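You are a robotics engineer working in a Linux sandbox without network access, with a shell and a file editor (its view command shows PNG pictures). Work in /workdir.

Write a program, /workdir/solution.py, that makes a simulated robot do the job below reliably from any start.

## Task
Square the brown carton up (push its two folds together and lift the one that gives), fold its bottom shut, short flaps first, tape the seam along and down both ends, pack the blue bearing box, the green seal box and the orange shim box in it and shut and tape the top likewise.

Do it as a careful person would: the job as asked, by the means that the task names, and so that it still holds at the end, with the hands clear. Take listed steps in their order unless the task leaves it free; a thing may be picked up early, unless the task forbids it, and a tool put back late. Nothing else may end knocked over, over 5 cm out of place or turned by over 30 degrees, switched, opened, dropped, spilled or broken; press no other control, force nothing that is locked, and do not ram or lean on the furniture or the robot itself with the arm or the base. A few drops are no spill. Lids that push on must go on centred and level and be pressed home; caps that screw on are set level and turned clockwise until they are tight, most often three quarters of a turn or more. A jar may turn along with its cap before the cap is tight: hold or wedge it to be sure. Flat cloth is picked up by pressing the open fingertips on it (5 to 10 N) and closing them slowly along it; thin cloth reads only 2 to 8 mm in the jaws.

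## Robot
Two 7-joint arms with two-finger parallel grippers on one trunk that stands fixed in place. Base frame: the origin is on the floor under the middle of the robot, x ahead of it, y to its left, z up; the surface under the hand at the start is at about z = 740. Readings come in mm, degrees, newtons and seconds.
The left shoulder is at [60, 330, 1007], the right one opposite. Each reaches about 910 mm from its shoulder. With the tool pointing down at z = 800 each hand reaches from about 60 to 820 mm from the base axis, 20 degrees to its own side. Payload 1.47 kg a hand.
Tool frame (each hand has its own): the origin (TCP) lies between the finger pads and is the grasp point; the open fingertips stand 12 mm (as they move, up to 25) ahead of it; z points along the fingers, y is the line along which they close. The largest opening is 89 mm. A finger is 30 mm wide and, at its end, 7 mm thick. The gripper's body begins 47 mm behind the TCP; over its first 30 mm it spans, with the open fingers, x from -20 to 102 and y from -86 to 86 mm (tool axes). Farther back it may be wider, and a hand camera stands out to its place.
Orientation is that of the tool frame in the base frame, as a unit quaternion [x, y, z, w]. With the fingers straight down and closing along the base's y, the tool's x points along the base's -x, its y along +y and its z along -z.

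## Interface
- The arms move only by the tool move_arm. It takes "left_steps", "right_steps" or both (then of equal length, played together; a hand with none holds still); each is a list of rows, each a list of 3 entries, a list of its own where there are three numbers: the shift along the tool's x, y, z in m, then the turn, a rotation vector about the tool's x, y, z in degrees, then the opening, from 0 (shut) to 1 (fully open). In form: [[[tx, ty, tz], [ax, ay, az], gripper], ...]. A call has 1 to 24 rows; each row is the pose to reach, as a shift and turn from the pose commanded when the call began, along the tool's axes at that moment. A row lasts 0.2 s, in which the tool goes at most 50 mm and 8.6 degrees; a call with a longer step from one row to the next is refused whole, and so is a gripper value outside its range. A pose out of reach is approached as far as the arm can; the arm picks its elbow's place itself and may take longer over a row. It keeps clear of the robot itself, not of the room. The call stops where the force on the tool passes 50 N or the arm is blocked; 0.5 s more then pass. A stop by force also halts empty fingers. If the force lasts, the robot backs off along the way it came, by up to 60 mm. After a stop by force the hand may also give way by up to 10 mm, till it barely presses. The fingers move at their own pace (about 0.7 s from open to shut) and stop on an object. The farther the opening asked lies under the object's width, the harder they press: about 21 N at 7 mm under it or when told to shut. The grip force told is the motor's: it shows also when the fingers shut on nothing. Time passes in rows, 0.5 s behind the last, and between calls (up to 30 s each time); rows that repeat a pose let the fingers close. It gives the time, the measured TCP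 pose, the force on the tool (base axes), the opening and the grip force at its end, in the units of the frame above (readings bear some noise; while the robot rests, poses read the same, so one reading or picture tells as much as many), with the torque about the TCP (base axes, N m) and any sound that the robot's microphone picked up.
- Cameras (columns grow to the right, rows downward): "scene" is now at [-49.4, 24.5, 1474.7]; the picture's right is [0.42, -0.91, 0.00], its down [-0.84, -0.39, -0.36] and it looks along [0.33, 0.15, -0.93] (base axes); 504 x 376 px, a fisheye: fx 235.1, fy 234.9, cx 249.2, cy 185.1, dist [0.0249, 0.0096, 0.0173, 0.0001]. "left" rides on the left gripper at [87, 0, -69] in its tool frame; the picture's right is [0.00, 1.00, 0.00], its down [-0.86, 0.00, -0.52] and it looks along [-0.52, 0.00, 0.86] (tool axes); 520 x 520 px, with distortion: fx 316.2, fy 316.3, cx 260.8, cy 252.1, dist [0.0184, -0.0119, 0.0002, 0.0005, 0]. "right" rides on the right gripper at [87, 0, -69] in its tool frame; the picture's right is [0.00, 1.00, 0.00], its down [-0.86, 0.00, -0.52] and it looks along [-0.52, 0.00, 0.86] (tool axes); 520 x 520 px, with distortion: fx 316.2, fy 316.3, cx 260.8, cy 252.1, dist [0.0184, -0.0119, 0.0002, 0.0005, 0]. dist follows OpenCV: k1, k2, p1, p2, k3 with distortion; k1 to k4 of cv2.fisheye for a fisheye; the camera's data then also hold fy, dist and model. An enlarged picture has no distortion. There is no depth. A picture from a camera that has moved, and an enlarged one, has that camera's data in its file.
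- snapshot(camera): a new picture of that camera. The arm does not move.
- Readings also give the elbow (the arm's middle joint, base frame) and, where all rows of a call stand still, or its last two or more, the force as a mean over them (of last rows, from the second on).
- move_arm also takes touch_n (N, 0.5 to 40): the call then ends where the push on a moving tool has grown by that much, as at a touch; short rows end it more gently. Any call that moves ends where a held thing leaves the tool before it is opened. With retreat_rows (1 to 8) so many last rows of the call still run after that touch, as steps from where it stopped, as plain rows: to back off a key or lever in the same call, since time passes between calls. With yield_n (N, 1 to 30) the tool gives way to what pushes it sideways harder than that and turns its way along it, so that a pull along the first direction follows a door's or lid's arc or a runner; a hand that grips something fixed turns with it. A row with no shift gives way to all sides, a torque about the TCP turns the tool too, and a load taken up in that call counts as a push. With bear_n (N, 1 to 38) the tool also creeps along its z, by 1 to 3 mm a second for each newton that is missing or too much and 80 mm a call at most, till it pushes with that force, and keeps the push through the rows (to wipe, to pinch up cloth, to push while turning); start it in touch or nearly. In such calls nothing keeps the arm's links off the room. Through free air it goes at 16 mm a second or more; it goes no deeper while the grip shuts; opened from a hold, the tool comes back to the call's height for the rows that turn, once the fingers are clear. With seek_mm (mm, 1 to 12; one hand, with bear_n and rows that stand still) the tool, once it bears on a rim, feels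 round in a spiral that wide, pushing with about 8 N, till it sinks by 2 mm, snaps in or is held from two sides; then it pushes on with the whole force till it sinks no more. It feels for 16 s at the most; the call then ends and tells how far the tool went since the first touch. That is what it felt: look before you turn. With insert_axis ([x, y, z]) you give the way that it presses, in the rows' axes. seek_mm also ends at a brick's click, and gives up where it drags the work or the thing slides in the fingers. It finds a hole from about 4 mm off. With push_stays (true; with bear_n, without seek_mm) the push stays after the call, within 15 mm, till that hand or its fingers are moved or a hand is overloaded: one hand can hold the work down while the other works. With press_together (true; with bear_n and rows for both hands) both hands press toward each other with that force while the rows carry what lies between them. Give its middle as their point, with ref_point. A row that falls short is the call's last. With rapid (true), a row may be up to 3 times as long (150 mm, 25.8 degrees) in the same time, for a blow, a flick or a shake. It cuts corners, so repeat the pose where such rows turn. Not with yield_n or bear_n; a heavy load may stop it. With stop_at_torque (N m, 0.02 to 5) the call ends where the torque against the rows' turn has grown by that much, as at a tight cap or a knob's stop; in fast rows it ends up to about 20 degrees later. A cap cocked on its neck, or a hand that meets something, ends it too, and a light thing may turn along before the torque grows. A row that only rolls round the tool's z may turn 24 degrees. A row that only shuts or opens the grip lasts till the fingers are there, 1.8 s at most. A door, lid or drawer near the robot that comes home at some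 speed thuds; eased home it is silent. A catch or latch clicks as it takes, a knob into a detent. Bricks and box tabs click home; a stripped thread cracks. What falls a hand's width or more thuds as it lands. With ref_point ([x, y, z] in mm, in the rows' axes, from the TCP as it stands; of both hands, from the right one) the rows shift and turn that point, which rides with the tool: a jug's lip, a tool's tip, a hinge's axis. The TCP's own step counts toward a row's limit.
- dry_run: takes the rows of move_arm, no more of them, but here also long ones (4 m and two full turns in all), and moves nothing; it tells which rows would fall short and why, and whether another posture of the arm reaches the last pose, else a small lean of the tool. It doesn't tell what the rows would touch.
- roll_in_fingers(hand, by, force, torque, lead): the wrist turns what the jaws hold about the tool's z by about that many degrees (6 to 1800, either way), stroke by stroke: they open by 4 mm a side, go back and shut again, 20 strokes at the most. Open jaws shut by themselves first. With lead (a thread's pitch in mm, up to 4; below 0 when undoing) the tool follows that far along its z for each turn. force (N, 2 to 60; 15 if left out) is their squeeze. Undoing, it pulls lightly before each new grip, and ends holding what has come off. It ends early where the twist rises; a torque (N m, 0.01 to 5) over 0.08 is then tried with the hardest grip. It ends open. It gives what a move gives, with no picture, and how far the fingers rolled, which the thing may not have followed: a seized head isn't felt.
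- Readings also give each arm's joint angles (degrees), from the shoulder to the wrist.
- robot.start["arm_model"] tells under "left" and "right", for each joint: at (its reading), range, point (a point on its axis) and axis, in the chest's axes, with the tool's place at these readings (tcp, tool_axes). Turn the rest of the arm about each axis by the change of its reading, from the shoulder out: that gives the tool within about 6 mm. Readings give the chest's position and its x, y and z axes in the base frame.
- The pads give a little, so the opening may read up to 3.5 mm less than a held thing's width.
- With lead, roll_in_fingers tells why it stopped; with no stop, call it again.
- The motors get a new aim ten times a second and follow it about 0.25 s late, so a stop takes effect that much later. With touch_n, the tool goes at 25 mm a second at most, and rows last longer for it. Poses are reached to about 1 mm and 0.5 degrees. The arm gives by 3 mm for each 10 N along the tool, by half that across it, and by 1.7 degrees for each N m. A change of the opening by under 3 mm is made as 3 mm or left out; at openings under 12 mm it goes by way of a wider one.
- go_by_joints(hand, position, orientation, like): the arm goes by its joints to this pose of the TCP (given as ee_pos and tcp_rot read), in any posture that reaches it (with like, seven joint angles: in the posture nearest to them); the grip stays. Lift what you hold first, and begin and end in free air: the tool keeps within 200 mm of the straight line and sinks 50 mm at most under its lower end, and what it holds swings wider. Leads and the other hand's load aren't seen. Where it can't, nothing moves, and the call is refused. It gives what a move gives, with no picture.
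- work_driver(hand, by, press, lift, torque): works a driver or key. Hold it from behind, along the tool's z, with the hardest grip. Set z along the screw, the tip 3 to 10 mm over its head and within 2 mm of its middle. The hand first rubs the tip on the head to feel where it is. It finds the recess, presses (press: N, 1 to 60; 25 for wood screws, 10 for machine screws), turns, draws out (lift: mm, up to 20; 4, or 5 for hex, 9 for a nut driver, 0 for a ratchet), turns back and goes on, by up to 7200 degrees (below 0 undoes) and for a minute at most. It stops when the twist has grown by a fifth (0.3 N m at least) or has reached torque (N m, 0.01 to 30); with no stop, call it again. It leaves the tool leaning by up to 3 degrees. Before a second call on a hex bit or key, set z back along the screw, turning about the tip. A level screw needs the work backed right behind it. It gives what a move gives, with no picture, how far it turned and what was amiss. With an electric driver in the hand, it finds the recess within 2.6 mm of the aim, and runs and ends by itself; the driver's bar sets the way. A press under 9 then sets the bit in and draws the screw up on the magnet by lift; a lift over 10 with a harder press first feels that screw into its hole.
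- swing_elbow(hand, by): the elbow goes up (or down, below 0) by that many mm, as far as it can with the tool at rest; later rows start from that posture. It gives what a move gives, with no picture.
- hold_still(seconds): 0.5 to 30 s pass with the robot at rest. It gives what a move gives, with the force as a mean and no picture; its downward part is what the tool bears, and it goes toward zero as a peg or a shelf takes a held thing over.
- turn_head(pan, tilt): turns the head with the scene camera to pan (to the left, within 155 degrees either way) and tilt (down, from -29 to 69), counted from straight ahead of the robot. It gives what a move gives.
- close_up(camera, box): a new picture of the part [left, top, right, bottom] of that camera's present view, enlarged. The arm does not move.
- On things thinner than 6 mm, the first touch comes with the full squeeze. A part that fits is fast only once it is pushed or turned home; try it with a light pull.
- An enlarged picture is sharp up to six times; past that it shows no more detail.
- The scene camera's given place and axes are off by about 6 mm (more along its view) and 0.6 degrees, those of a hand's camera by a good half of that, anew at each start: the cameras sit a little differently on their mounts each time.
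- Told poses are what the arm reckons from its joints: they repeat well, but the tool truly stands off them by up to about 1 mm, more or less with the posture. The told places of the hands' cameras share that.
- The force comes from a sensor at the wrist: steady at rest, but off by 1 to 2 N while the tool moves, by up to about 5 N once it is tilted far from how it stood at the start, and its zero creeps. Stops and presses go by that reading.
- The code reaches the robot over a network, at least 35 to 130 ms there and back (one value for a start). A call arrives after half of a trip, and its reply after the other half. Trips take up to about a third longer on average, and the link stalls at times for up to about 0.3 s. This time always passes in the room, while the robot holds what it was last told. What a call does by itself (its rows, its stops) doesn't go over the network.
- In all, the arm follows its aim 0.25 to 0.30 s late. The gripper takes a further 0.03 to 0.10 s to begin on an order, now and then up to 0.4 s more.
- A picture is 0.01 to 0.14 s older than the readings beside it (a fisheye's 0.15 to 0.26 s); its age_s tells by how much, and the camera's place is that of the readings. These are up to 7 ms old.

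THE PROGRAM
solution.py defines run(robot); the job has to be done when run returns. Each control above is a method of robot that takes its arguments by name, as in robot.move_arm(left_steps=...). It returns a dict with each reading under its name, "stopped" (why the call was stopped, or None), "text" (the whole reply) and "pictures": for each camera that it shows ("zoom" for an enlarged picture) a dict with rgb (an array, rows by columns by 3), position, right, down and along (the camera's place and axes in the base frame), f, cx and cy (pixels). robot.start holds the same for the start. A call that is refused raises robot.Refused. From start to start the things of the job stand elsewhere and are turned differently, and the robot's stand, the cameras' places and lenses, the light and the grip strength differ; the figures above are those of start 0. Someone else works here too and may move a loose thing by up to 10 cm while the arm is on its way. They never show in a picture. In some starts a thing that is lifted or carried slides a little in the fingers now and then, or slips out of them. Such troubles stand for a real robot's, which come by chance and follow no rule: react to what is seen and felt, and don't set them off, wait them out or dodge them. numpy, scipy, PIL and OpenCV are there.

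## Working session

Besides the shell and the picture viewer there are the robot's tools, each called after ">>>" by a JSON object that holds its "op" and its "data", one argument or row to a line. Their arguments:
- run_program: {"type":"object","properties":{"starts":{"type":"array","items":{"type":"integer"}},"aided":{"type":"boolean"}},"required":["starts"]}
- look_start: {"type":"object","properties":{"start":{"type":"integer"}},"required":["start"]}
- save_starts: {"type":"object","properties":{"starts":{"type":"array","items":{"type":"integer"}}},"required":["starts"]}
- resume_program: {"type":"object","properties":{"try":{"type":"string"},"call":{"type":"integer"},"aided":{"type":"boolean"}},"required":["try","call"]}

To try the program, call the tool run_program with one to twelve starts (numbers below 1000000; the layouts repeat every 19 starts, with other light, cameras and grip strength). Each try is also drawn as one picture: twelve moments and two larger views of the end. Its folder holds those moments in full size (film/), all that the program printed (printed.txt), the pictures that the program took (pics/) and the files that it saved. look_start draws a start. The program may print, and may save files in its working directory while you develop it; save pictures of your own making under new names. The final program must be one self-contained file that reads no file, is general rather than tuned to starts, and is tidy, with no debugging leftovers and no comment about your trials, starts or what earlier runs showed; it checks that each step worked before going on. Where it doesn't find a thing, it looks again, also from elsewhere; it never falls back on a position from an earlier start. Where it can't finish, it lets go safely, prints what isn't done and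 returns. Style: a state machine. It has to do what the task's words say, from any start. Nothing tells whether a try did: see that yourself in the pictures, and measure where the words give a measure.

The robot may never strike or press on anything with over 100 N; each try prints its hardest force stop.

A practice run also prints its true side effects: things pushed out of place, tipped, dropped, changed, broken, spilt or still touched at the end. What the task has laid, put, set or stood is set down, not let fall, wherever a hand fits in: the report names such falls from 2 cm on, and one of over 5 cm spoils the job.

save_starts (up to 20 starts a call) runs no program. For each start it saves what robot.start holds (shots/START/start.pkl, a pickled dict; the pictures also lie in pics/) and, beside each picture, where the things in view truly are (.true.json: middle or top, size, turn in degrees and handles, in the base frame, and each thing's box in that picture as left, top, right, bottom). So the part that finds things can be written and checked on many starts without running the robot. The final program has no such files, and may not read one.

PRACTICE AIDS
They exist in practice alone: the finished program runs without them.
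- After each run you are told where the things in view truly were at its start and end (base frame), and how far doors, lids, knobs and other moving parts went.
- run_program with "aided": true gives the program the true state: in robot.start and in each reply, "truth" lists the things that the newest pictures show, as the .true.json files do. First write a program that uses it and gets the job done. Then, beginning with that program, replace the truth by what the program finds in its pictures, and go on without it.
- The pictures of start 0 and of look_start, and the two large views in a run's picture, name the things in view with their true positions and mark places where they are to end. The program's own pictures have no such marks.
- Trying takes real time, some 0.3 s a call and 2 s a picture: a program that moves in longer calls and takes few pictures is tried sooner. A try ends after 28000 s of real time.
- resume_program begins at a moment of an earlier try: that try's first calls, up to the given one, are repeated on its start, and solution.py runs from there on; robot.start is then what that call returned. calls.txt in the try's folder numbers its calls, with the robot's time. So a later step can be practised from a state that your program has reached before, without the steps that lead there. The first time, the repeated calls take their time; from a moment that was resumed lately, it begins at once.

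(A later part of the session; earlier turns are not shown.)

>>> {"op": "run_program", "data": {
  "starts": [9,10,11,12,13,14,15,16,17],
  "aided": true
}}

```text
start 9: the program ran to its end; ended at 31 s after 24 calls; force stops 0; side effects: none; picture: runs/034_start9/film.png
truly, at the start (base frame, mm): brown carton middle [456.0, -63.0, 742.0], turned -10.0 degrees; blue bearing box middle [387.0, 248.0, 758.0], turned -105.0 degrees; brown carton inside top [449.0, -104.0, 818.0], turned -10.0 degrees; green seal box middle [553.0, 281.0, 750.0], turned 39.0 degrees; orange shim box middle [668.0, 219.0, 752.0], turned 30.0 degrees; brown carton left bottom flap middle [407.0, -138.0, 748.0], turned to 0.0 degrees (shut 90.0, open 0.0); brown carton front bottom flap middle [441.0, -148.0, 742.0], turned to 0.0 degrees (shut 90.0, open 0.0); brown carton left wall middle [421.0, -57.0, 748.0], turned to 2.0 degrees (shut 90.0, open 0.0); brown carton back bottom flap middle [589.0, -173.0, 751.0], turned to 0.0 degrees (shut 90.0, open 0.0); brown carton back wall middle [604.0, -88.0, 751.0], turned to 178.0 degrees (shut 90.0, open 0.0); brown carton left top flap middle [435.0, 24.0, 748.0], turned to 0.0 degrees (shut 90.0, open 0.0); brown carton front top flap middle [470.0, 22.0, 742.0], turned to 0.0 degrees (shut 90.0, open 0.0); brown carton back top flap middle [618.0, -3.0, 751.0], turned to 0.0 degrees (shut 90.0, open 0.0); red tape gun middle [571.0, -485.0, 769.0], turned -1.0 degrees
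truly, at the end (base frame, mm): brown carton middle [456.0, -63.0, 742.0], turned -10.0 degrees; blue bearing box middle [387.0, 248.0, 758.0], turned -105.0 degrees; brown carton inside top [449.0, -104.0, 818.0], turned -10.0 degrees; green seal box middle [553.0, 281.0, 750.0], turned 39.0 degrees; orange shim box middle [668.0, 219.0, 752.0], turned 30.0 degrees; brown carton back bottom flap middle [589.0, -173.0, 751.0], turned to 0.0 degrees (shut 90.0, open 0.0); brown carton front bottom flap middle [441.0, -148.0, 742.0], turned to 0.0 degrees (shut 90.0, open 0.0); brown carton left bottom flap middle [407.0, -138.0, 748.0], turned to 0.0 degrees (shut 90.0, open 0.0); brown carton back wall middle [604.0, -88.0, 751.0], turned to 178.0 degrees (shut 90.0, open 0.0); brown carton left wall middle [421.0, -57.0, 748.0], turned to 2.0 degrees (shut 90.0, open 0.0); brown carton left top flap middle [435.0, 24.0, 748.0], turned to 0.0 degrees (shut 90.0, open 0.0); brown carton front top flap middle [470.0, 22.0, 742.0], turned to 0.0 degrees (shut 90.0, open 0.0); red tape gun middle [571.0, -485.0, 769.0], turned -1.0 degrees; brown carton back top flap middle [618.0, -3.0, 751.0], turned to 0.0 degrees (shut 90.0, open 0.0); brown carton right top flap middle [652.0, -13.0, 744.0], turned to -0.0 degrees (shut 90.0, open 0.0); carton leaflet middle [865.0, -95.0, 873.0], turned -90.0 degrees
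truly, parts that move: brown carton left bottom flap turns from 90 (shut) to 0 (open) degrees: 0 at the start, 0 to 0 on the way, 0 at the end; brown carton front bottom flap turns from 90 (shut) to 0 (open) degrees: 0 at the start, 0 to 0 on the way, 0 at the end; brown carton left wall turns from 90 (shut) to 0 (open) degrees: 2 at the start, 2 to 2 on the way, 2 at the end; brown carton back bottom flap turns from 90 (shut) to 0 (open) degrees: 0 at the start, 0 to 0 on the way, 0 at the end; brown carton back wall turns from 90 (shut) to 0 (open) degrees: 178 at the start, 178 to 178 on the way, 178 at the end; brown carton left top flap turns from 90 (shut) to 0 (open) degrees: 0 at the start, 0 to 0 on the way, 0 at the end; brown carton front top flap turns from 90 (shut) to 0 (open) degrees: 0 at the start, 0 to 0 on the way, 0 at the end; brown carton back top flap turns from 90 (shut) to 0 (open) degrees: 0 at the start, 0 to 0 on the way, 0 at the end
(22.7, 19.2) [  3.  -8.  -2. 117.  21.  72.  84.] [ -5.  -8.   8. 117.  22.  71.  86.]

start 10: the program ran to its end; ended at 32 s after 24 calls; force stops 0; side effects: none; picture: runs/034_start10/film.png
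truly, at the start (base frame, mm): blue bearing box middle [468.0, 260.0, 758.0], turned -16.0 degrees; brown carton inside top [625.0, 14.0, 818.0], turned -175.0 degrees; green seal box middle [560.0, 262.0, 750.0], turned -2.0 degrees; orange shim box middle [446.0, 172.0, 752.0], turned -180.0 degrees; brown carton back top flap middle [487.0, -127.0, 751.0], turned to 0.0 degrees (shut 90.0, open 0.0); brown carton right top flap middle [452.0, -126.0, 744.0], turned to -0.0 degrees (shut 90.0, open 0.0); brown carton back wall middle [480.0, -41.0, 751.0], turned to 178.0 degrees (shut 90.0, open 0.0); brown carton right wall middle [444.0, -44.0, 744.0], turned to 2.0 degrees (shut 90.0, open 0.0); brown carton right bottom flap middle [438.0, 39.0, 744.0], turned to -0.0 degrees (shut 90.0, open 0.0); brown carton back bottom flap middle [472.0, 45.0, 751.0], turned to 0.0 degrees (shut 90.0, open 0.0); brown carton front top flap middle [636.0, -114.0, 742.0], turned to 0.0 degrees (shut 90.0, open 0.0); brown carton left top flap middle [671.0, -107.0, 748.0], turned to 0.0 degrees (shut 90.0, open 0.0); brown carton left wall middle [664.0, -25.0, 748.0], turned to 2.0 degrees (shut 90.0, open 0.0); brown carton front bottom flap middle [622.0, 58.0, 742.0], turned to 0.0 degrees (shut 90.0, open 0.0); brown carton left bottom flap middle [657.0, 57.0, 748.0], turned to 0.0 degrees (shut 90.0, open 0.0); red tape gun middle [564.0, -451.0, 769.0], turned 10.0 degrees
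truly, at the end (base frame, mm): blue bearing box middle [468.0, 260.0, 758.0], turned -16.0 degrees; brown carton inside top [625.0, 14.0, 818.0], turned -175.0 degrees; green seal box middle [560.0, 262.0, 750.0], turned -2.0 degrees; orange shim box middle [446.0, 172.0, 752.0], turned -180.0 degrees; brown carton back top flap middle [487.0, -127.0, 751.0], turned to 0.0 degrees (shut 90.0, open 0.0); brown carton right top flap middle [452.0, -126.0, 744.0], turned to -0.0 degrees (shut 90.0, open 0.0); brown carton back wall middle [480.0, -41.0, 751.0], turned to 178.0 degrees (shut 90.0, open 0.0); brown carton front top flap middle [636.0, -114.0, 742.0], turned to 0.0 degrees (shut 90.0, open 0.0); brown carton right wall middle [444.0, -44.0, 744.0], turned to 2.0 degrees (shut 90.0, open 0.0); brown carton back bottom flap middle [472.0, 45.0, 751.0], turned to 0.0 degrees (shut 90.0, open 0.0); red tape gun middle [564.0, -451.0, 769.0], turned 10.0 degrees; brown carton left top flap middle [671.0, -107.0, 748.0], turned to 0.0 degrees (shut 90.0, open 0.0); brown carton right bottom flap middle [438.0, 39.0, 744.0], turned to -0.0 degrees (shut 90.0, open 0.0); brown carton front bottom flap middle [622.0, 58.0, 742.0], turned to 0.0 degrees (shut 90.0, open 0.0); brown carton left bottom flap middle [657.0, 57.0, 748.0], turned to 0.0 degrees (shut 90.0, open 0.0); brown carton left wall middle [664.0, -25.0, 748.0], turned to 2.0 degrees (shut 90.0, open 0.0)
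truly, parts that move: brown carton back top flap turns from 90 (shut) to 0 (open) degrees: 0 at the start, 0 to 0 on the way, 0 at the end; brown carton right top flap turns from 90 (shut) to 0 (open) degrees: -0 at the start, -0 to -0 on the way, -0 at the end; brown carton back wall turns from 90 (shut) to 0 (open) degrees: 178 at the start, 178 to 178 on the way, 178 at the end; brown carton right wall turns from 90 (shut) to 0 (open) degrees: 2 at the start, 2 to 2 on the way, 2 at the end; brown carton right bottom flap turns from 90 (shut) to 0 (open) degrees: -0 at the start, -0 to -0 on the way, -0 at the end; brown carton back bottom flap turns from 90 (shut) to 0 (open) degrees: 0 at the start, 0 to 0 on the way, 0 at the end; brown carton front top flap turns from 90 (shut) to 0 (open) degrees: 0 at the start, 0 to 0 on the way, 0 at the end; brown carton left top flap turns from 90 (shut) to 0 (open) degrees: 0 at the start, 0 to 0 on the way, 0 at the end
(22.8, 19.4) [-34. -10.  32. 117.  26.  74.  80.] [ 16.  -9. -12. 118.  20.  70.  87.]

start 11: the program ran to its end; ended at 36 s after 25 calls; force stops 0; side effects: none; picture: runs/034_start11/film.png
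truly, at the start (base frame, mm): brown carton middle [541.0, -38.0, 742.0], turned -111.0 degrees; blue bearing box middle [706.0, 132.0, 758.0], turned -129.0 degrees; brown carton inside top [501.0, -23.0, 818.0], turned -111.0 degrees; green seal box middle [577.0, 288.0, 750.0], turned -122.0 degrees; orange shim box middle [529.0, 139.0, 752.0], turned 140.0 degrees; brown carton back bottom flap middle [406.0, -147.0, 751.0], turned to 0.0 degrees (shut 90.0, open 0.0); brown carton back wall middle [487.0, -178.0, 751.0], turned to 178.0 degrees (shut 90.0, open 0.0); brown carton front bottom flap middle [460.0, -7.0, 742.0], turned to 0.0 degrees (shut 90.0, open 0.0); brown carton left bottom flap middle [476.0, 25.0, 748.0], turned to 0.0 degrees (shut 90.0, open 0.0); brown carton left wall middle [553.0, -5.0, 748.0], turned to 2.0 degrees (shut 90.0, open 0.0); brown carton back top flap middle [568.0, -208.0, 751.0], turned to 0.0 degrees (shut 90.0, open 0.0); brown carton front top flap middle [621.0, -68.0, 742.0], turned to 0.0 degrees (shut 90.0, open 0.0); brown carton left top flap middle [630.0, -34.0, 748.0], turned to 0.0 degrees (shut 90.0, open 0.0)
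truly, at the end (base frame, mm): brown carton middle [541.0, -38.0, 742.0], turned -111.0 degrees; blue bearing box middle [706.0, 132.0, 758.0], turned -129.0 degrees; brown carton inside top [501.0, -23.0, 818.0], turned -111.0 degrees; green seal box middle [577.0, 288.0, 750.0], turned -122.0 degrees; orange shim box middle [529.0, 139.0, 752.0], turned 140.0 degrees; brown carton back wall middle [487.0, -178.0, 751.0], turned to 178.0 degrees (shut 90.0, open 0.0); brown carton back top flap middle [568.0, -208.0, 751.0], turned to 0.0 degrees (shut 90.0, open 0.0); brown carton back bottom flap middle [406.0, -147.0, 751.0], turned to 0.0 degrees (shut 90.0, open 0.0); brown carton right bottom flap middle [398.0, -181.0, 744.0], turned to -0.0 degrees (shut 90.0, open 0.0); brown carton front top flap middle [621.0, -68.0, 742.0], turned to 0.0 degrees (shut 90.0, open 0.0); brown carton left bottom flap middle [476.0, 25.0, 748.0], turned to 0.0 degrees (shut 90.0, open 0.0); brown carton left wall middle [553.0, -5.0, 748.0], turned to 2.0 degrees (shut 90.0, open 0.0); brown carton front bottom flap middle [460.0, -7.0, 742.0], turned to 0.0 degrees (shut 90.0, open 0.0); brown carton left top flap middle [630.0, -34.0, 748.0], turned to 0.0 degrees (shut 90.0, open 0.0); red tape gun middle [672.0, -430.0, 769.0], turned -7.0 degrees
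truly, parts that move: brown carton back bottom flap turns from 90 (shut) to 0 (open) degrees: 0 at the start, 0 to 0 on the way, 0 at the end; brown carton back wall turns from 90 (shut) to 0 (open) degrees: 178 at the start, 178 to 178 on the way, 178 at the end; brown carton front bottom flap turns from 90 (shut) to 0 (open) degrees: 0 at the start, 0 to 0 on the way, 0 at the end; brown carton left bottom flap turns from 90 (shut) to 0 (open) degrees: 0 at the start, 0 to 0 on the way, 0 at the end; brown carton left wall turns from 90 (shut) to 0 (open) degrees: 2 at the start, 2 to 2 on the way, 2 at the end; brown carton back top flap turns from 90 (shut) to 0 (open) degrees: 0 at the start, 0 to 0 on the way, 0 at the end; brown carton front top flap turns from 90 (shut) to 0 (open) degrees: 0 at the start, 0 to 0 on the way, 0 at the end; brown carton left top flap turns from 90 (shut) to 0 (open) degrees: 0 at the start, 0 to 0 on the way, 0 at the end
(22.5, 22.5) [-34.  -9.  32. 117.  26.  74.  80.] [ 28.  -9. -22. 118.  17.  69.  89.]

start 12: the program crashed; ended at 22 s after 16 calls; force stops 0; side effects: none; picture: runs/034_start12/film.png
truly, at the start (base frame, mm): brown carton middle [534.0, -51.0, 742.0], turned -95.0 degrees; blue bearing box middle [511.0, 130.0, 758.0], turned 89.0 degrees; brown carton inside top [492.0, -48.0, 818.0], turned -95.0 degrees; green seal box middle [433.0, 217.0, 750.0], turned 10.0 degrees; orange shim box middle [718.0, 233.0, 752.0], turned 6.0 degrees; brown carton back bottom flap middle [435.0, -193.0, 751.0], turned to 0.0 degrees (shut 90.0, open 0.0); brown carton back wall middle [521.0, -201.0, 751.0], turned to 178.0 degrees (shut 90.0, open 0.0); brown carton front bottom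 flap middle [448.0, -44.0, 742.0], turned to 0.0 degrees (shut 90.0, open 0.0); brown carton left bottom flap middle [455.0, -9.0, 748.0], turned to 0.0 degrees (shut 90.0, open 0.0); brown carton back top flap middle [607.0, -208.0, 751.0], turned to 0.0 degrees (shut 90.0, open 0.0); brown carton left wall middle [537.0, -17.0, 748.0], turned to 2.0 degrees (shut 90.0, open 0.0); brown carton front top flap middle [620.0, -59.0, 742.0], turned to 0.0 degrees (shut 90.0, open 0.0); brown carton left top flap middle [620.0, -24.0, 748.0], turned to 0.0 degrees (shut 90.0, open 0.0); red tape gun middle [617.0, -420.0, 769.0], turned -11.0 degrees
truly, at the end (base frame, mm): brown carton middle [534.0, -51.0, 742.0], turned -95.0 degrees; blue bearing box middle [511.0, 130.0, 758.0], turned 89.0 degrees; brown carton inside top [492.0, -48.0, 818.0], turned -95.0 degrees; green seal box middle [433.0, 217.0, 750.0], turned 10.0 degrees; orange shim box middle [718.0, 233.0, 752.0], turned 6.0 degrees; carton leaflet middle [903.0, -16.0, 873.0], turned -87.0 degrees; brown carton left top flap middle [620.0, -24.0, 748.0], turned to 0.0 degrees (shut 90.0, open 0.0); brown carton back top flap middle [607.0, -208.0, 751.0], turned to 0.0 degrees (shut 90.0, open 0.0); brown carton back wall middle [521.0, -201.0, 751.0], turned to 178.0 degrees (shut 90.0, open 0.0); brown carton back bottom flap middle [435.0, -193.0, 751.0], turned to 0.0 degrees (shut 90.0, open 0.0); brown carton right bottom flap middle [436.0, -229.0, 744.0], turned to -0.0 degrees (shut 90.0, open 0.0); red tape gun middle [617.0, -420.0, 769.0], turned -11.0 degrees; brown carton front top flap middle [620.0, -59.0, 742.0], turned to 0.0 degrees (shut 90.0, open 0.0); brown carton left wall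 middle [537.0, -17.0, 748.0], turned to 2.0 degrees (shut 90.0, open 0.0); brown carton left bottom flap middle [455.0, -9.0, 748.0], turned to 0.0 degrees (shut 90.0, open 0.0); brown carton front bottom flap middle [448.0, -44.0, 742.0], turned to 0.0 degrees (shut 90.0, open 0.0)
truly, parts that move: brown carton back bottom flap turns from 90 (shut) to 0 (open) degrees: 0 at the start, 0 to 0 on the way, 0 at the end; brown carton back wall turns from 90 (shut) to 0 (open) degrees: 178 at the start, 178 to 178 on the way, 178 at the end; brown carton front bottom flap turns from 90 (shut) to 0 (open) degrees: 0 at the start, 0 to 0 on the way, 0 at the end; brown carton left bottom flap turns from 90 (shut) to 0 (open) degrees: 0 at the start, 0 to 0 on the way, 0 at the end; brown carton back top flap turns from 90 (shut) to 0 (open) degrees: 0 at the start, 0 to 0 on the way, 0 at the end; brown carton left wall turns from 90 (shut) to 0 (open) degrees: 2 at the start, 2 to 2 on the way, 2 at the end; brown carton front top flap turns from 90 (shut) to 0 (open) degrees: 0 at the start, 0 to 0 on the way, 0 at the end; brown carton left top flap turns from 90 (shut) to 0 (open) degrees: 0 at the start, 0 to 0 on the way, 0 at the end
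Traceback (most recent call last):
  File "solution.py", line 397, in run
    b.prepare(left=[Pose(b.pose['left'].p*[1,1,0]+UP*1000,b.pose['left'].R,1)])
    ~~~~~~~~~^^^^^^^^^^^^^^^^^^^^^^^^^^^^^^^^^^^^^^^^^^^^^^^^^^^^^^^^^^^^^^^^^^
  File "solution.py", line 317, in prepare
    raise Trouble(f"the {hand} arm has no posture for the way")
<run_path>.Trouble: the left arm has no posture for the way

start 13: the program ran to its end; ended at 33 s after 25 calls; force stops 0; side effects: none; picture: runs/034_start13/film.png
truly, at the start (base frame, mm): brown carton middle [370.0, -40.0, 742.0], turned -67.0 degrees; blue bearing box middle [626.0, 182.0, 758.0], turned 3.0 degrees; brown carton inside top [331.0, -57.0, 818.0], turned -67.0 degrees; green seal box middle [427.0, 187.0, 750.0], turned -26.0 degrees; orange shim box middle [548.0, 94.0, 752.0], turned 20.0 degrees; brown carton back wall middle [429.0, -178.0, 751.0], turned to 178.0 degrees (shut 90.0, open 0.0); brown carton back top flap middle [509.0, -143.0, 751.0], turned to 0.0 degrees (shut 90.0, open 0.0); brown carton back bottom flap middle [350.0, -212.0, 751.0], turned to 0.0 degrees (shut 90.0, open 0.0); brown carton left top flap middle [432.0, 25.0, 748.0], turned to 0.0 degrees (shut 90.0, open 0.0); brown carton front top flap middle [449.0, -6.0, 742.0], turned to 0.0 degrees (shut 90.0, open 0.0); brown carton left wall middle [356.0, -8.0, 748.0], turned to 2.0 degrees (shut 90.0, open 0.0); brown carton front bottom flap middle [291.0, -74.0, 742.0], turned to 0.0 degrees (shut 90.0, open 0.0); brown carton left bottom flap middle [280.0, -41.0, 748.0], turned to 0.0 degrees (shut 90.0, open 0.0); red tape gun middle [440.0, -404.0, 769.0], turned 5.0 degrees
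truly, at the end (base frame, mm): brown carton middle [370.0, -40.0, 742.0], turned -67.0 degrees; blue bearing box middle [626.0, 182.0, 758.0], turned 3.0 degrees; brown carton inside top [331.0, -57.0, 818.0], turned -67.0 degrees; green seal box middle [427.0, 187.0, 750.0], turned -26.0 degrees; orange shim box middle [548.0, 94.0, 752.0], turned 20.0 degrees; brown carton right wall middle [443.0, -210.0, 744.0], turned to 2.0 degrees (shut 90.0, open 0.0); brown carton right top flap middle [519.0, -177.0, 744.0], turned to -0.0 degrees (shut 90.0, open 0.0); brown carton back wall middle [429.0, -178.0, 751.0], turned to 178.0 degrees (shut 90.0, open 0.0); brown carton back top flap middle [509.0, -143.0, 751.0], turned to 0.0 degrees (shut 90.0, open 0.0); red tape gun middle [440.0, -404.0, 769.0], turned 5.0 degrees; brown carton back bottom flap middle [350.0, -212.0, 751.0], turned to 0.0 degrees (shut 90.0, open 0.0); brown carton left top flap middle [432.0, 25.0, 748.0], turned to 0.0 degrees (shut 90.0, open 0.0); brown carton front top flap middle [449.0, -6.0, 742.0], turned to 0.0 degrees (shut 90.0, open 0.0); brown carton left wall middle [356.0, -8.0, 748.0], turned to 2.0 degrees (shut 90.0, open 0.0); brown carton front bottom flap middle [291.0, -74.0, 742.0], turned to 0.0 degrees (shut 90.0, open 0.0); brown carton left bottom flap middle [280.0, -41.0, 748.0], turned to 0.0 degrees (shut 90.0, open 0.0)
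truly, parts that move: brown carton back wall turns from 90 (shut) to 0 (open) degrees: 178 at the start, 178 to 178 on the way, 178 at the end; brown carton back top flap turns from 90 (shut) to 0 (open) degrees: 0 at the start, 0 to 0 on the way, 0 at the end; brown carton back bottom flap turns from 90 (shut) to 0 (open) degrees: 0 at the start, 0 to 0 on the way, 0 at the end; brown carton left top flap turns from 90 (shut) to 0 (open) degrees: 0 at the start, 0 to 0 on the way, 0 at the end; brown carton front top flap turns from 90 (shut) to 0 (open) degrees: 0 at the start, 0 to 0 on the way, 0 at the end; brown carton left wall turns from 90 (shut) to 0 (open) degrees: 2 at the start, 2 to 2 on the way, 2 at the end; brown carton front bottom flap turns from 90 (shut) to 0 (open) degrees: 0 at the start, 0 to 0 on the way, 0 at the end; brown carton left bottom flap turns from 90 (shut) to 0 (open) degrees: 0 at the start, 0 to 0 on the way, 0 at the end
(22.8, 22.7) [-34. -10.  32. 117.  26.  74.  80.] [-25.  -9.  27. 117.  25.  72.  83.]

start 14: the program ran to its end; ended at 32 s after 23 calls; force stops 0; side effects: none; picture: runs/034_start14/film.png
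truly, at the start (base frame, mm): brown carton middle [520.0, -17.0, 742.0], turned -88.0 degrees; blue bearing box middle [411.0, 273.0, 758.0], turned 81.0 degrees; brown carton inside top [478.0, -19.0, 818.0], turned -88.0 degrees; green seal box middle [598.0, 271.0, 750.0], turned 84.0 degrees; orange shim box middle [378.0, 175.0, 752.0], turned 175.0 degrees; brown carton back wall middle [526.0, -167.0, 751.0], turned to 178.0 degrees (shut 90.0, open 0.0); brown carton back top flap middle [612.0, -164.0, 751.0], turned to 0.0 degrees (shut 90.0, open 0.0); brown carton back bottom flap middle [440.0, -171.0, 751.0], turned to 0.0 degrees (shut 90.0, open 0.0); brown carton front top flap middle [606.0, -14.0, 742.0], turned to 0.0 degrees (shut 90.0, open 0.0); brown carton left wall middle [518.0, 18.0, 748.0], turned to 2.0 degrees (shut 90.0, open 0.0); brown carton front bottom flap middle [433.0, -21.0, 742.0], turned to 0.0 degrees (shut 90.0, open 0.0); brown carton left top flap middle [601.0, 21.0, 748.0], turned to 0.0 degrees (shut 90.0, open 0.0); brown carton left bottom flap middle [436.0, 14.0, 748.0], turned to 0.0 degrees (shut 90.0, open 0.0); carton leaflet middle [822.0, -24.0, 873.0], turned -75.0 degrees; red tape gun middle [534.0, -492.0, 769.0], turned 1.0 degrees
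truly, at the end (base frame, mm): brown carton middle [520.0, -17.0, 742.0], turned -88.0 degrees; blue bearing box middle [411.0, 273.0, 758.0], turned 81.0 degrees; brown carton inside top [478.0, -19.0, 818.0], turned -88.0 degrees; green seal box middle [598.0, 271.0, 750.0], turned 84.0 degrees; orange shim box middle [378.0, 175.0, 752.0], turned 175.0 degrees; brown carton back wall middle [526.0, -167.0, 751.0], turned to 178.0 degrees (shut 90.0, open 0.0); brown carton back bottom flap middle [440.0, -171.0, 751.0], turned to 0.0 degrees (shut 90.0, open 0.0); brown carton right top flap middle [610.0, -199.0, 744.0], turned to -0.0 degrees (shut 90.0, open 0.0); brown carton back top flap middle [612.0, -164.0, 751.0], turned to 0.0 degrees (shut 90.0, open 0.0); brown carton front bottom flap middle [433.0, -21.0, 742.0], turned to 0.0 degrees (shut 90.0, open 0.0); brown carton left wall middle [518.0, 18.0, 748.0], turned to 2.0 degrees (shut 90.0, open 0.0); brown carton left bottom flap middle [436.0, 14.0, 748.0], turned to 0.0 degrees (shut 90.0, open 0.0); red tape gun middle [534.0, -492.0, 769.0], turned 1.0 degrees; brown carton front top flap middle [606.0, -14.0, 742.0], turned to 0.0 degrees (shut 90.0, open 0.0); brown carton left top flap middle [601.0, 21.0, 748.0], turned to 0.0 degrees (shut 90.0, open 0.0); carton leaflet middle [822.0, -24.0, 873.0], turned -75.0 degrees
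truly, parts that move: brown carton back wall turns from 90 (shut) to 0 (open) degrees: 178 at the start, 178 to 178 on the way, 178 at the end; brown carton back top flap turns from 90 (shut) to 0 (open) degrees: 0 at the start, 0 to 0 on the way, 0 at the end; brown carton back bottom flap turns from 90 (shut) to 0 (open) degrees: 0 at the start, 0 to 0 on the way, 0 at the end; brown carton front top flap turns from 90 (shut) to 0 (open) degrees: 0 at the start, 0 to 0 on the way, 0 at the end; brown carton left wall turns from 90 (shut) to 0 (open) degrees: 2 at the start, 2 to 2 on the way, 2 at the end; brown carton front bottom flap turns from 90 (shut) to 0 (open) degrees: 0 at the start, 0 to 0 on the way, 0 at the end; brown carton left top flap turns from 90 (shut) to 0 (open) degrees: 0 at the start, 0 to 0 on the way, 0 at the end; brown carton left bottom flap turns from 90 (shut) to 0 (open) degrees: 0 at the start, 0 to 0 on the way, 0 at the end
(22.5, 23.3) [-18.  -8.  17. 117.  24.  73.  81.] [-28.  -9.  30. 117.  26.  72.  83.]

start 15: the program ran to its end; ended at 37 s after 24 calls; force stops 0; side effects: none; picture: runs/034_start15/film.png
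truly, at the start (base frame, mm): brown carton middle [377.0, -39.0, 742.0], turned -58.0 degrees; blue bearing box middle [345.0, 159.0, 758.0], turned -159.0 degrees; brown carton inside top [341.0, -61.0, 818.0], turned -58.0 degrees; green seal box middle [335.0, 287.0, 750.0], turned -83.0 degrees; orange shim box middle [518.0, 276.0, 752.0], turned -87.0 degrees; brown carton left wall middle [358.0, -9.0, 748.0], turned to 2.0 degrees (shut 90.0, open 0.0); brown carton left bottom flap middle [289.0, -53.0, 748.0], turned to 0.0 degrees (shut 90.0, open 0.0); brown carton front bottom flap middle [304.0, -85.0, 742.0], turned to 0.0 degrees (shut 90.0, open 0.0); brown carton back wall middle [456.0, -166.0, 751.0], turned to 178.0 degrees (shut 90.0, open 0.0); brown carton left top flap middle [428.0, 34.0, 748.0], turned to 0.0 degrees (shut 90.0, open 0.0); brown carton back bottom flap middle [383.0, -212.0, 751.0], turned to 0.0 degrees (shut 90.0, open 0.0); brown carton front top flap middle [450.0, 6.0, 742.0], turned to 0.0 degrees (shut 90.0, open 0.0); brown carton back top flap middle [530.0, -121.0, 751.0], turned to 0.0 degrees (shut 90.0, open 0.0); carton leaflet middle [725.0, -113.0, 873.0], turned -90.0 degrees
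truly, at the end (base frame, mm): brown carton middle [377.0, -39.0, 742.0], turned -58.0 degrees; blue bearing box middle [345.0, 159.0, 758.0], turned -159.0 degrees; brown carton inside top [341.0, -61.0, 818.0], turned -58.0 degrees; green seal box middle [335.0, 287.0, 750.0], turned -83.0 degrees; orange shim box middle [518.0, 276.0, 752.0], turned -87.0 degrees; brown carton right wall middle [475.0, -196.0, 744.0], turned to 2.0 degrees (shut 90.0, open 0.0); brown carton back wall middle [456.0, -166.0, 751.0], turned to 178.0 degrees (shut 90.0, open 0.0); brown carton right top flap middle [545.0, -153.0, 744.0], turned to -0.0 degrees (shut 90.0, open 0.0); brown carton back bottom flap middle [383.0, -212.0, 751.0], turned to 0.0 degrees (shut 90.0, open 0.0); brown carton back top flap middle [530.0, -121.0, 751.0], turned to 0.0 degrees (shut 90.0, open 0.0); red tape gun middle [446.0, -420.0, 769.0], turned 8.0 degrees; carton leaflet middle [725.0, -113.0, 873.0], turned -90.0 degrees; brown carton left top flap middle [428.0, 34.0, 748.0], turned to 0.0 degrees (shut 90.0, open 0.0); brown carton front bottom flap middle [304.0, -85.0, 742.0], turned to 0.0 degrees (shut 90.0, open 0.0); brown carton front top flap middle [450.0, 6.0, 742.0], turned to 0.0 degrees (shut 90.0, open 0.0); brown carton left wall middle [358.0, -9.0, 748.0], turned to 2.0 degrees (shut 90.0, open 0.0)
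truly, parts that move: brown carton left wall turns from 90 (shut) to 0 (open) degrees: 2 at the start, 2 to 2 on the way, 2 at the end; brown carton left bottom flap turns from 90 (shut) to 0 (open) degrees: 0 at the start, 0 to 0 on the way, 0 at the end; brown carton front bottom flap turns from 90 (shut) to 0 (open) degrees: 0 at the start, 0 to 0 on the way, 0 at the end; brown carton back wall turns from 90 (shut) to 0 (open) degrees: 178 at the start, 178 to 178 on the way, 178 at the end; brown carton left top flap turns from 90 (shut) to 0 (open) degrees: 0 at the start, 0 to 0 on the way, 0 at the end; brown carton back bottom flap turns from 90 (shut) to 0 (open) degrees: 0 at the start, 0 to 0 on the way, 0 at the end; brown carton front top flap turns from 90 (shut) to 0 (open) degrees: 0 at the start, 0 to 0 on the way, 0 at the end; brown carton back top flap turns from 90 (shut) to 0 (open) degrees: 0 at the start, 0 to 0 on the way, 0 at the end
(22.6, 22.7) [-33.  -9.  32. 117.  26.  74.  80.] [-12.  -8.  14. 117.  23.  72.  84.]

start 16: the program ran to its end; ended at 35 s after 22 calls; force stops 0; side effects: none; picture: runs/034_start16/film.png
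truly, at the start (base frame, mm): brown carton middle [569.0, -44.0, 742.0], turned -105.0 degrees; blue bearing box middle [480.0, 201.0, 758.0], turned -86.0 degrees; brown carton inside top [528.0, -33.0, 818.0], turned -105.0 degrees; green seal box middle [657.0, 290.0, 750.0], turned 38.0 degrees; orange shim box middle [753.0, 139.0, 752.0], turned -90.0 degrees; brown carton back bottom flap middle [447.0, -166.0, 751.0], turned to 0.0 degrees (shut 90.0, open 0.0); brown carton back wall middle [530.0, -188.0, 751.0], turned to 178.0 degrees (shut 90.0, open 0.0); brown carton front bottom flap middle [486.0, -21.0, 742.0], turned to 0.0 degrees (shut 90.0, open 0.0); brown carton left bottom flap middle [499.0, 12.0, 748.0], turned to 0.0 degrees (shut 90.0, open 0.0); brown carton back top flap middle [614.0, -211.0, 751.0], turned to 0.0 degrees (shut 90.0, open 0.0); brown carton left wall middle [578.0, -10.0, 748.0], turned to 2.0 degrees (shut 90.0, open 0.0); brown carton front top flap middle [652.0, -66.0, 742.0], turned to 0.0 degrees (shut 90.0, open 0.0); brown carton left top flap middle [658.0, -31.0, 748.0], turned to 0.0 degrees (shut 90.0, open 0.0); red tape gun middle [571.0, -428.0, 769.0], turned 35.0 degrees
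truly, at the end (base frame, mm): brown carton middle [569.0, -44.0, 742.0], turned -105.0 degrees; blue bearing box middle [480.0, 201.0, 758.0], turned -86.0 degrees; brown carton inside top [528.0, -33.0, 818.0], turned -105.0 degrees; green seal box middle [657.0, 290.0, 750.0], turned 38.0 degrees; orange shim box middle [753.0, 139.0, 752.0], turned -90.0 degrees; brown carton back wall middle [530.0, -188.0, 751.0], turned to 178.0 degrees (shut 90.0, open 0.0); brown carton back bottom flap middle [447.0, -166.0, 751.0], turned to 0.0 degrees (shut 90.0, open 0.0); brown carton right bottom flap middle [441.0, -201.0, 744.0], turned to -0.0 degrees (shut 90.0, open 0.0); brown carton back top flap middle [614.0, -211.0, 751.0], turned to 0.0 degrees (shut 90.0, open 0.0); red tape gun middle [571.0, -428.0, 769.0], turned 35.0 degrees; brown carton front bottom flap middle [486.0, -21.0, 742.0], turned to 0.0 degrees (shut 90.0, open 0.0); brown carton front top flap middle [652.0, -66.0, 742.0], turned to 0.0 degrees (shut 90.0, open 0.0); brown carton left wall middle [578.0, -10.0, 748.0], turned to 2.0 degrees (shut 90.0, open 0.0); brown carton left bottom flap middle [499.0, 12.0, 748.0], turned to 0.0 degrees (shut 90.0, open 0.0); brown carton left top flap middle [658.0, -31.0, 748.0], turned to 0.0 degrees (shut 90.0, open 0.0)
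truly, parts that move: brown carton back bottom flap turns from 90 (shut) to 0 (open) degrees: 0 at the start, 0 to 0 on the way, 0 at the end; brown carton back wall turns from 90 (shut) to 0 (open) degrees: 178 at the start, 178 to 178 on the way, 178 at the end; brown carton front bottom flap turns from 90 (shut) to 0 (open) degrees: 0 at the start, 0 to 0 on the way, 0 at the end; brown carton left bottom flap turns from 90 (shut) to 0 (open) degrees: 0 at the start, 0 to 0 on the way, 0 at the end; brown carton back top flap turns from 90 (shut) to 0 (open) degrees: 0 at the start, 0 to 0 on the way, 0 at the end; brown carton left wall turns from 90 (shut) to 0 (open) degrees: 2 at the start, 2 to 2 on the way, 2 at the end; brown carton front top flap turns from 90 (shut) to 0 (open) degrees: 0 at the start, 0 to 0 on the way, 0 at the end; brown carton left top flap turns from 90 (shut) to 0 (open) degrees: 0 at the start, 0 to 0 on the way, 0 at the end
orange shim box the left arm has no posture for the way
(22.3, 22.5) [  2.  -8.  -2. 118.  21.  72.  84.] [ 19.  -8. -14. 118.  19.  70.  88.]

start 17: the program ran to its end; ended at 30 s after 24 calls; force stops 0; side effects: none; picture: runs/034_start17/film.png
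truly, at the start (base frame, mm): brown carton middle [602.0, -97.0, 742.0], turned -73.0 degrees; blue bearing box middle [409.0, 40.0, 758.0], turned 16.0 degrees; brown carton inside top [562.0, -109.0, 818.0], turned -73.0 degrees; green seal box middle [515.0, 238.0, 750.0], turned -113.0 degrees; orange shim box middle [510.0, 135.0, 752.0], turned -170.0 degrees; brown carton back bottom flap middle [562.0, -266.0, 751.0], turned to 0.0 degrees (shut 90.0, open 0.0); brown carton front bottom flap middle [519.0, -122.0, 742.0], turned to 0.0 degrees (shut 90.0, open 0.0); brown carton back wall middle [645.0, -241.0, 751.0], turned to 178.0 degrees (shut 90.0, open 0.0); brown carton left bottom flap middle [513.0, -87.0, 748.0], turned to 0.0 degrees (shut 90.0, open 0.0); brown carton left wall middle [592.0, -64.0, 748.0], turned to 2.0 degrees (shut 90.0, open 0.0); brown carton back top flap middle [728.0, -216.0, 751.0], turned to 0.0 degrees (shut 90.0, open 0.0); red tape gun middle [628.0, -457.0, 769.0], turned 0.0 degrees; brown carton front top flap middle [685.0, -72.0, 742.0], turned to 0.0 degrees (shut 90.0, open 0.0); brown carton left top flap middle [671.0, -40.0, 748.0], turned to 0.0 degrees (shut 90.0, open 0.0)
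truly, at the end (base frame, mm): brown carton middle [602.0, -97.0, 742.0], turned -73.0 degrees; blue bearing box middle [409.0, 40.0, 758.0], turned 16.0 degrees; brown carton inside top [562.0, -109.0, 818.0], turned -73.0 degrees; green seal box middle [515.0, 238.0, 750.0], turned -113.0 degrees; orange shim box middle [510.0, 135.0, 752.0], turned -170.0 degrees; brown carton back bottom flap middle [562.0, -266.0, 751.0], turned to 0.0 degrees (shut 90.0, open 0.0); brown carton right bottom flap middle [576.0, -298.0, 744.0], turned to -0.0 degrees (shut 90.0, open 0.0); brown carton front bottom flap middle [519.0, -122.0, 742.0], turned to 0.0 degrees (shut 90.0, open 0.0); brown carton left bottom flap middle [513.0, -87.0, 748.0], turned to 0.0 degrees (shut 90.0, open 0.0); brown carton back wall middle [645.0, -241.0, 751.0], turned to 178.0 degrees (shut 90.0, open 0.0); brown carton left wall middle [592.0, -64.0, 748.0], turned to 2.0 degrees (shut 90.0, open 0.0); brown carton back top flap middle [728.0, -216.0, 751.0], turned to 0.0 degrees (shut 90.0, open 0.0); red tape gun middle [628.0, -457.0, 769.0], turned 0.0 degrees; brown carton front top flap middle [685.0, -72.0, 742.0], turned to 0.0 degrees (shut 90.0, open 0.0); brown carton left top flap middle [671.0, -40.0, 748.0], turned to 0.0 degrees (shut 90.0, open 0.0)
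truly, parts that move: brown carton back bottom flap turns from 90 (shut) to 0 (open) degrees: 0 at the start, 0 to 0 on the way, 0 at the end; brown carton front bottom flap turns from 90 (shut) to 0 (open) degrees: 0 at the start, 0 to 0 on the way, 0 at the end; brown carton back wall turns from 90 (shut) to 0 (open) degrees: 178 at the start, 178 to 178 on the way, 178 at the end; brown carton left bottom flap turns from 90 (shut) to 0 (open) degrees: 0 at the start, 0 to 0 on the way, 0 at the end; brown carton left wall turns from 90 (shut) to 0 (open) degrees: 2 at the start, 2 to 2 on the way, 2 at the end; brown carton back top flap turns from 90 (shut) to 0 (open) degrees: 0 at the start, 0 to 0 on the way, 0 at the end; brown carton front top flap turns from 90 (shut) to 0 (open) degrees: 0 at the start, 0 to 0 on the way, 0 at the end; brown carton left top flap turns from 90 (shut) to 0 (open) degrees: 0 at the start, 0 to 0 on the way, 0 at the end
(22.5, 22.9) [-34. -10.  32. 117.  26.  74.  80.] [ -1.  -8.   4. 117.  22.  71.  86.]
```

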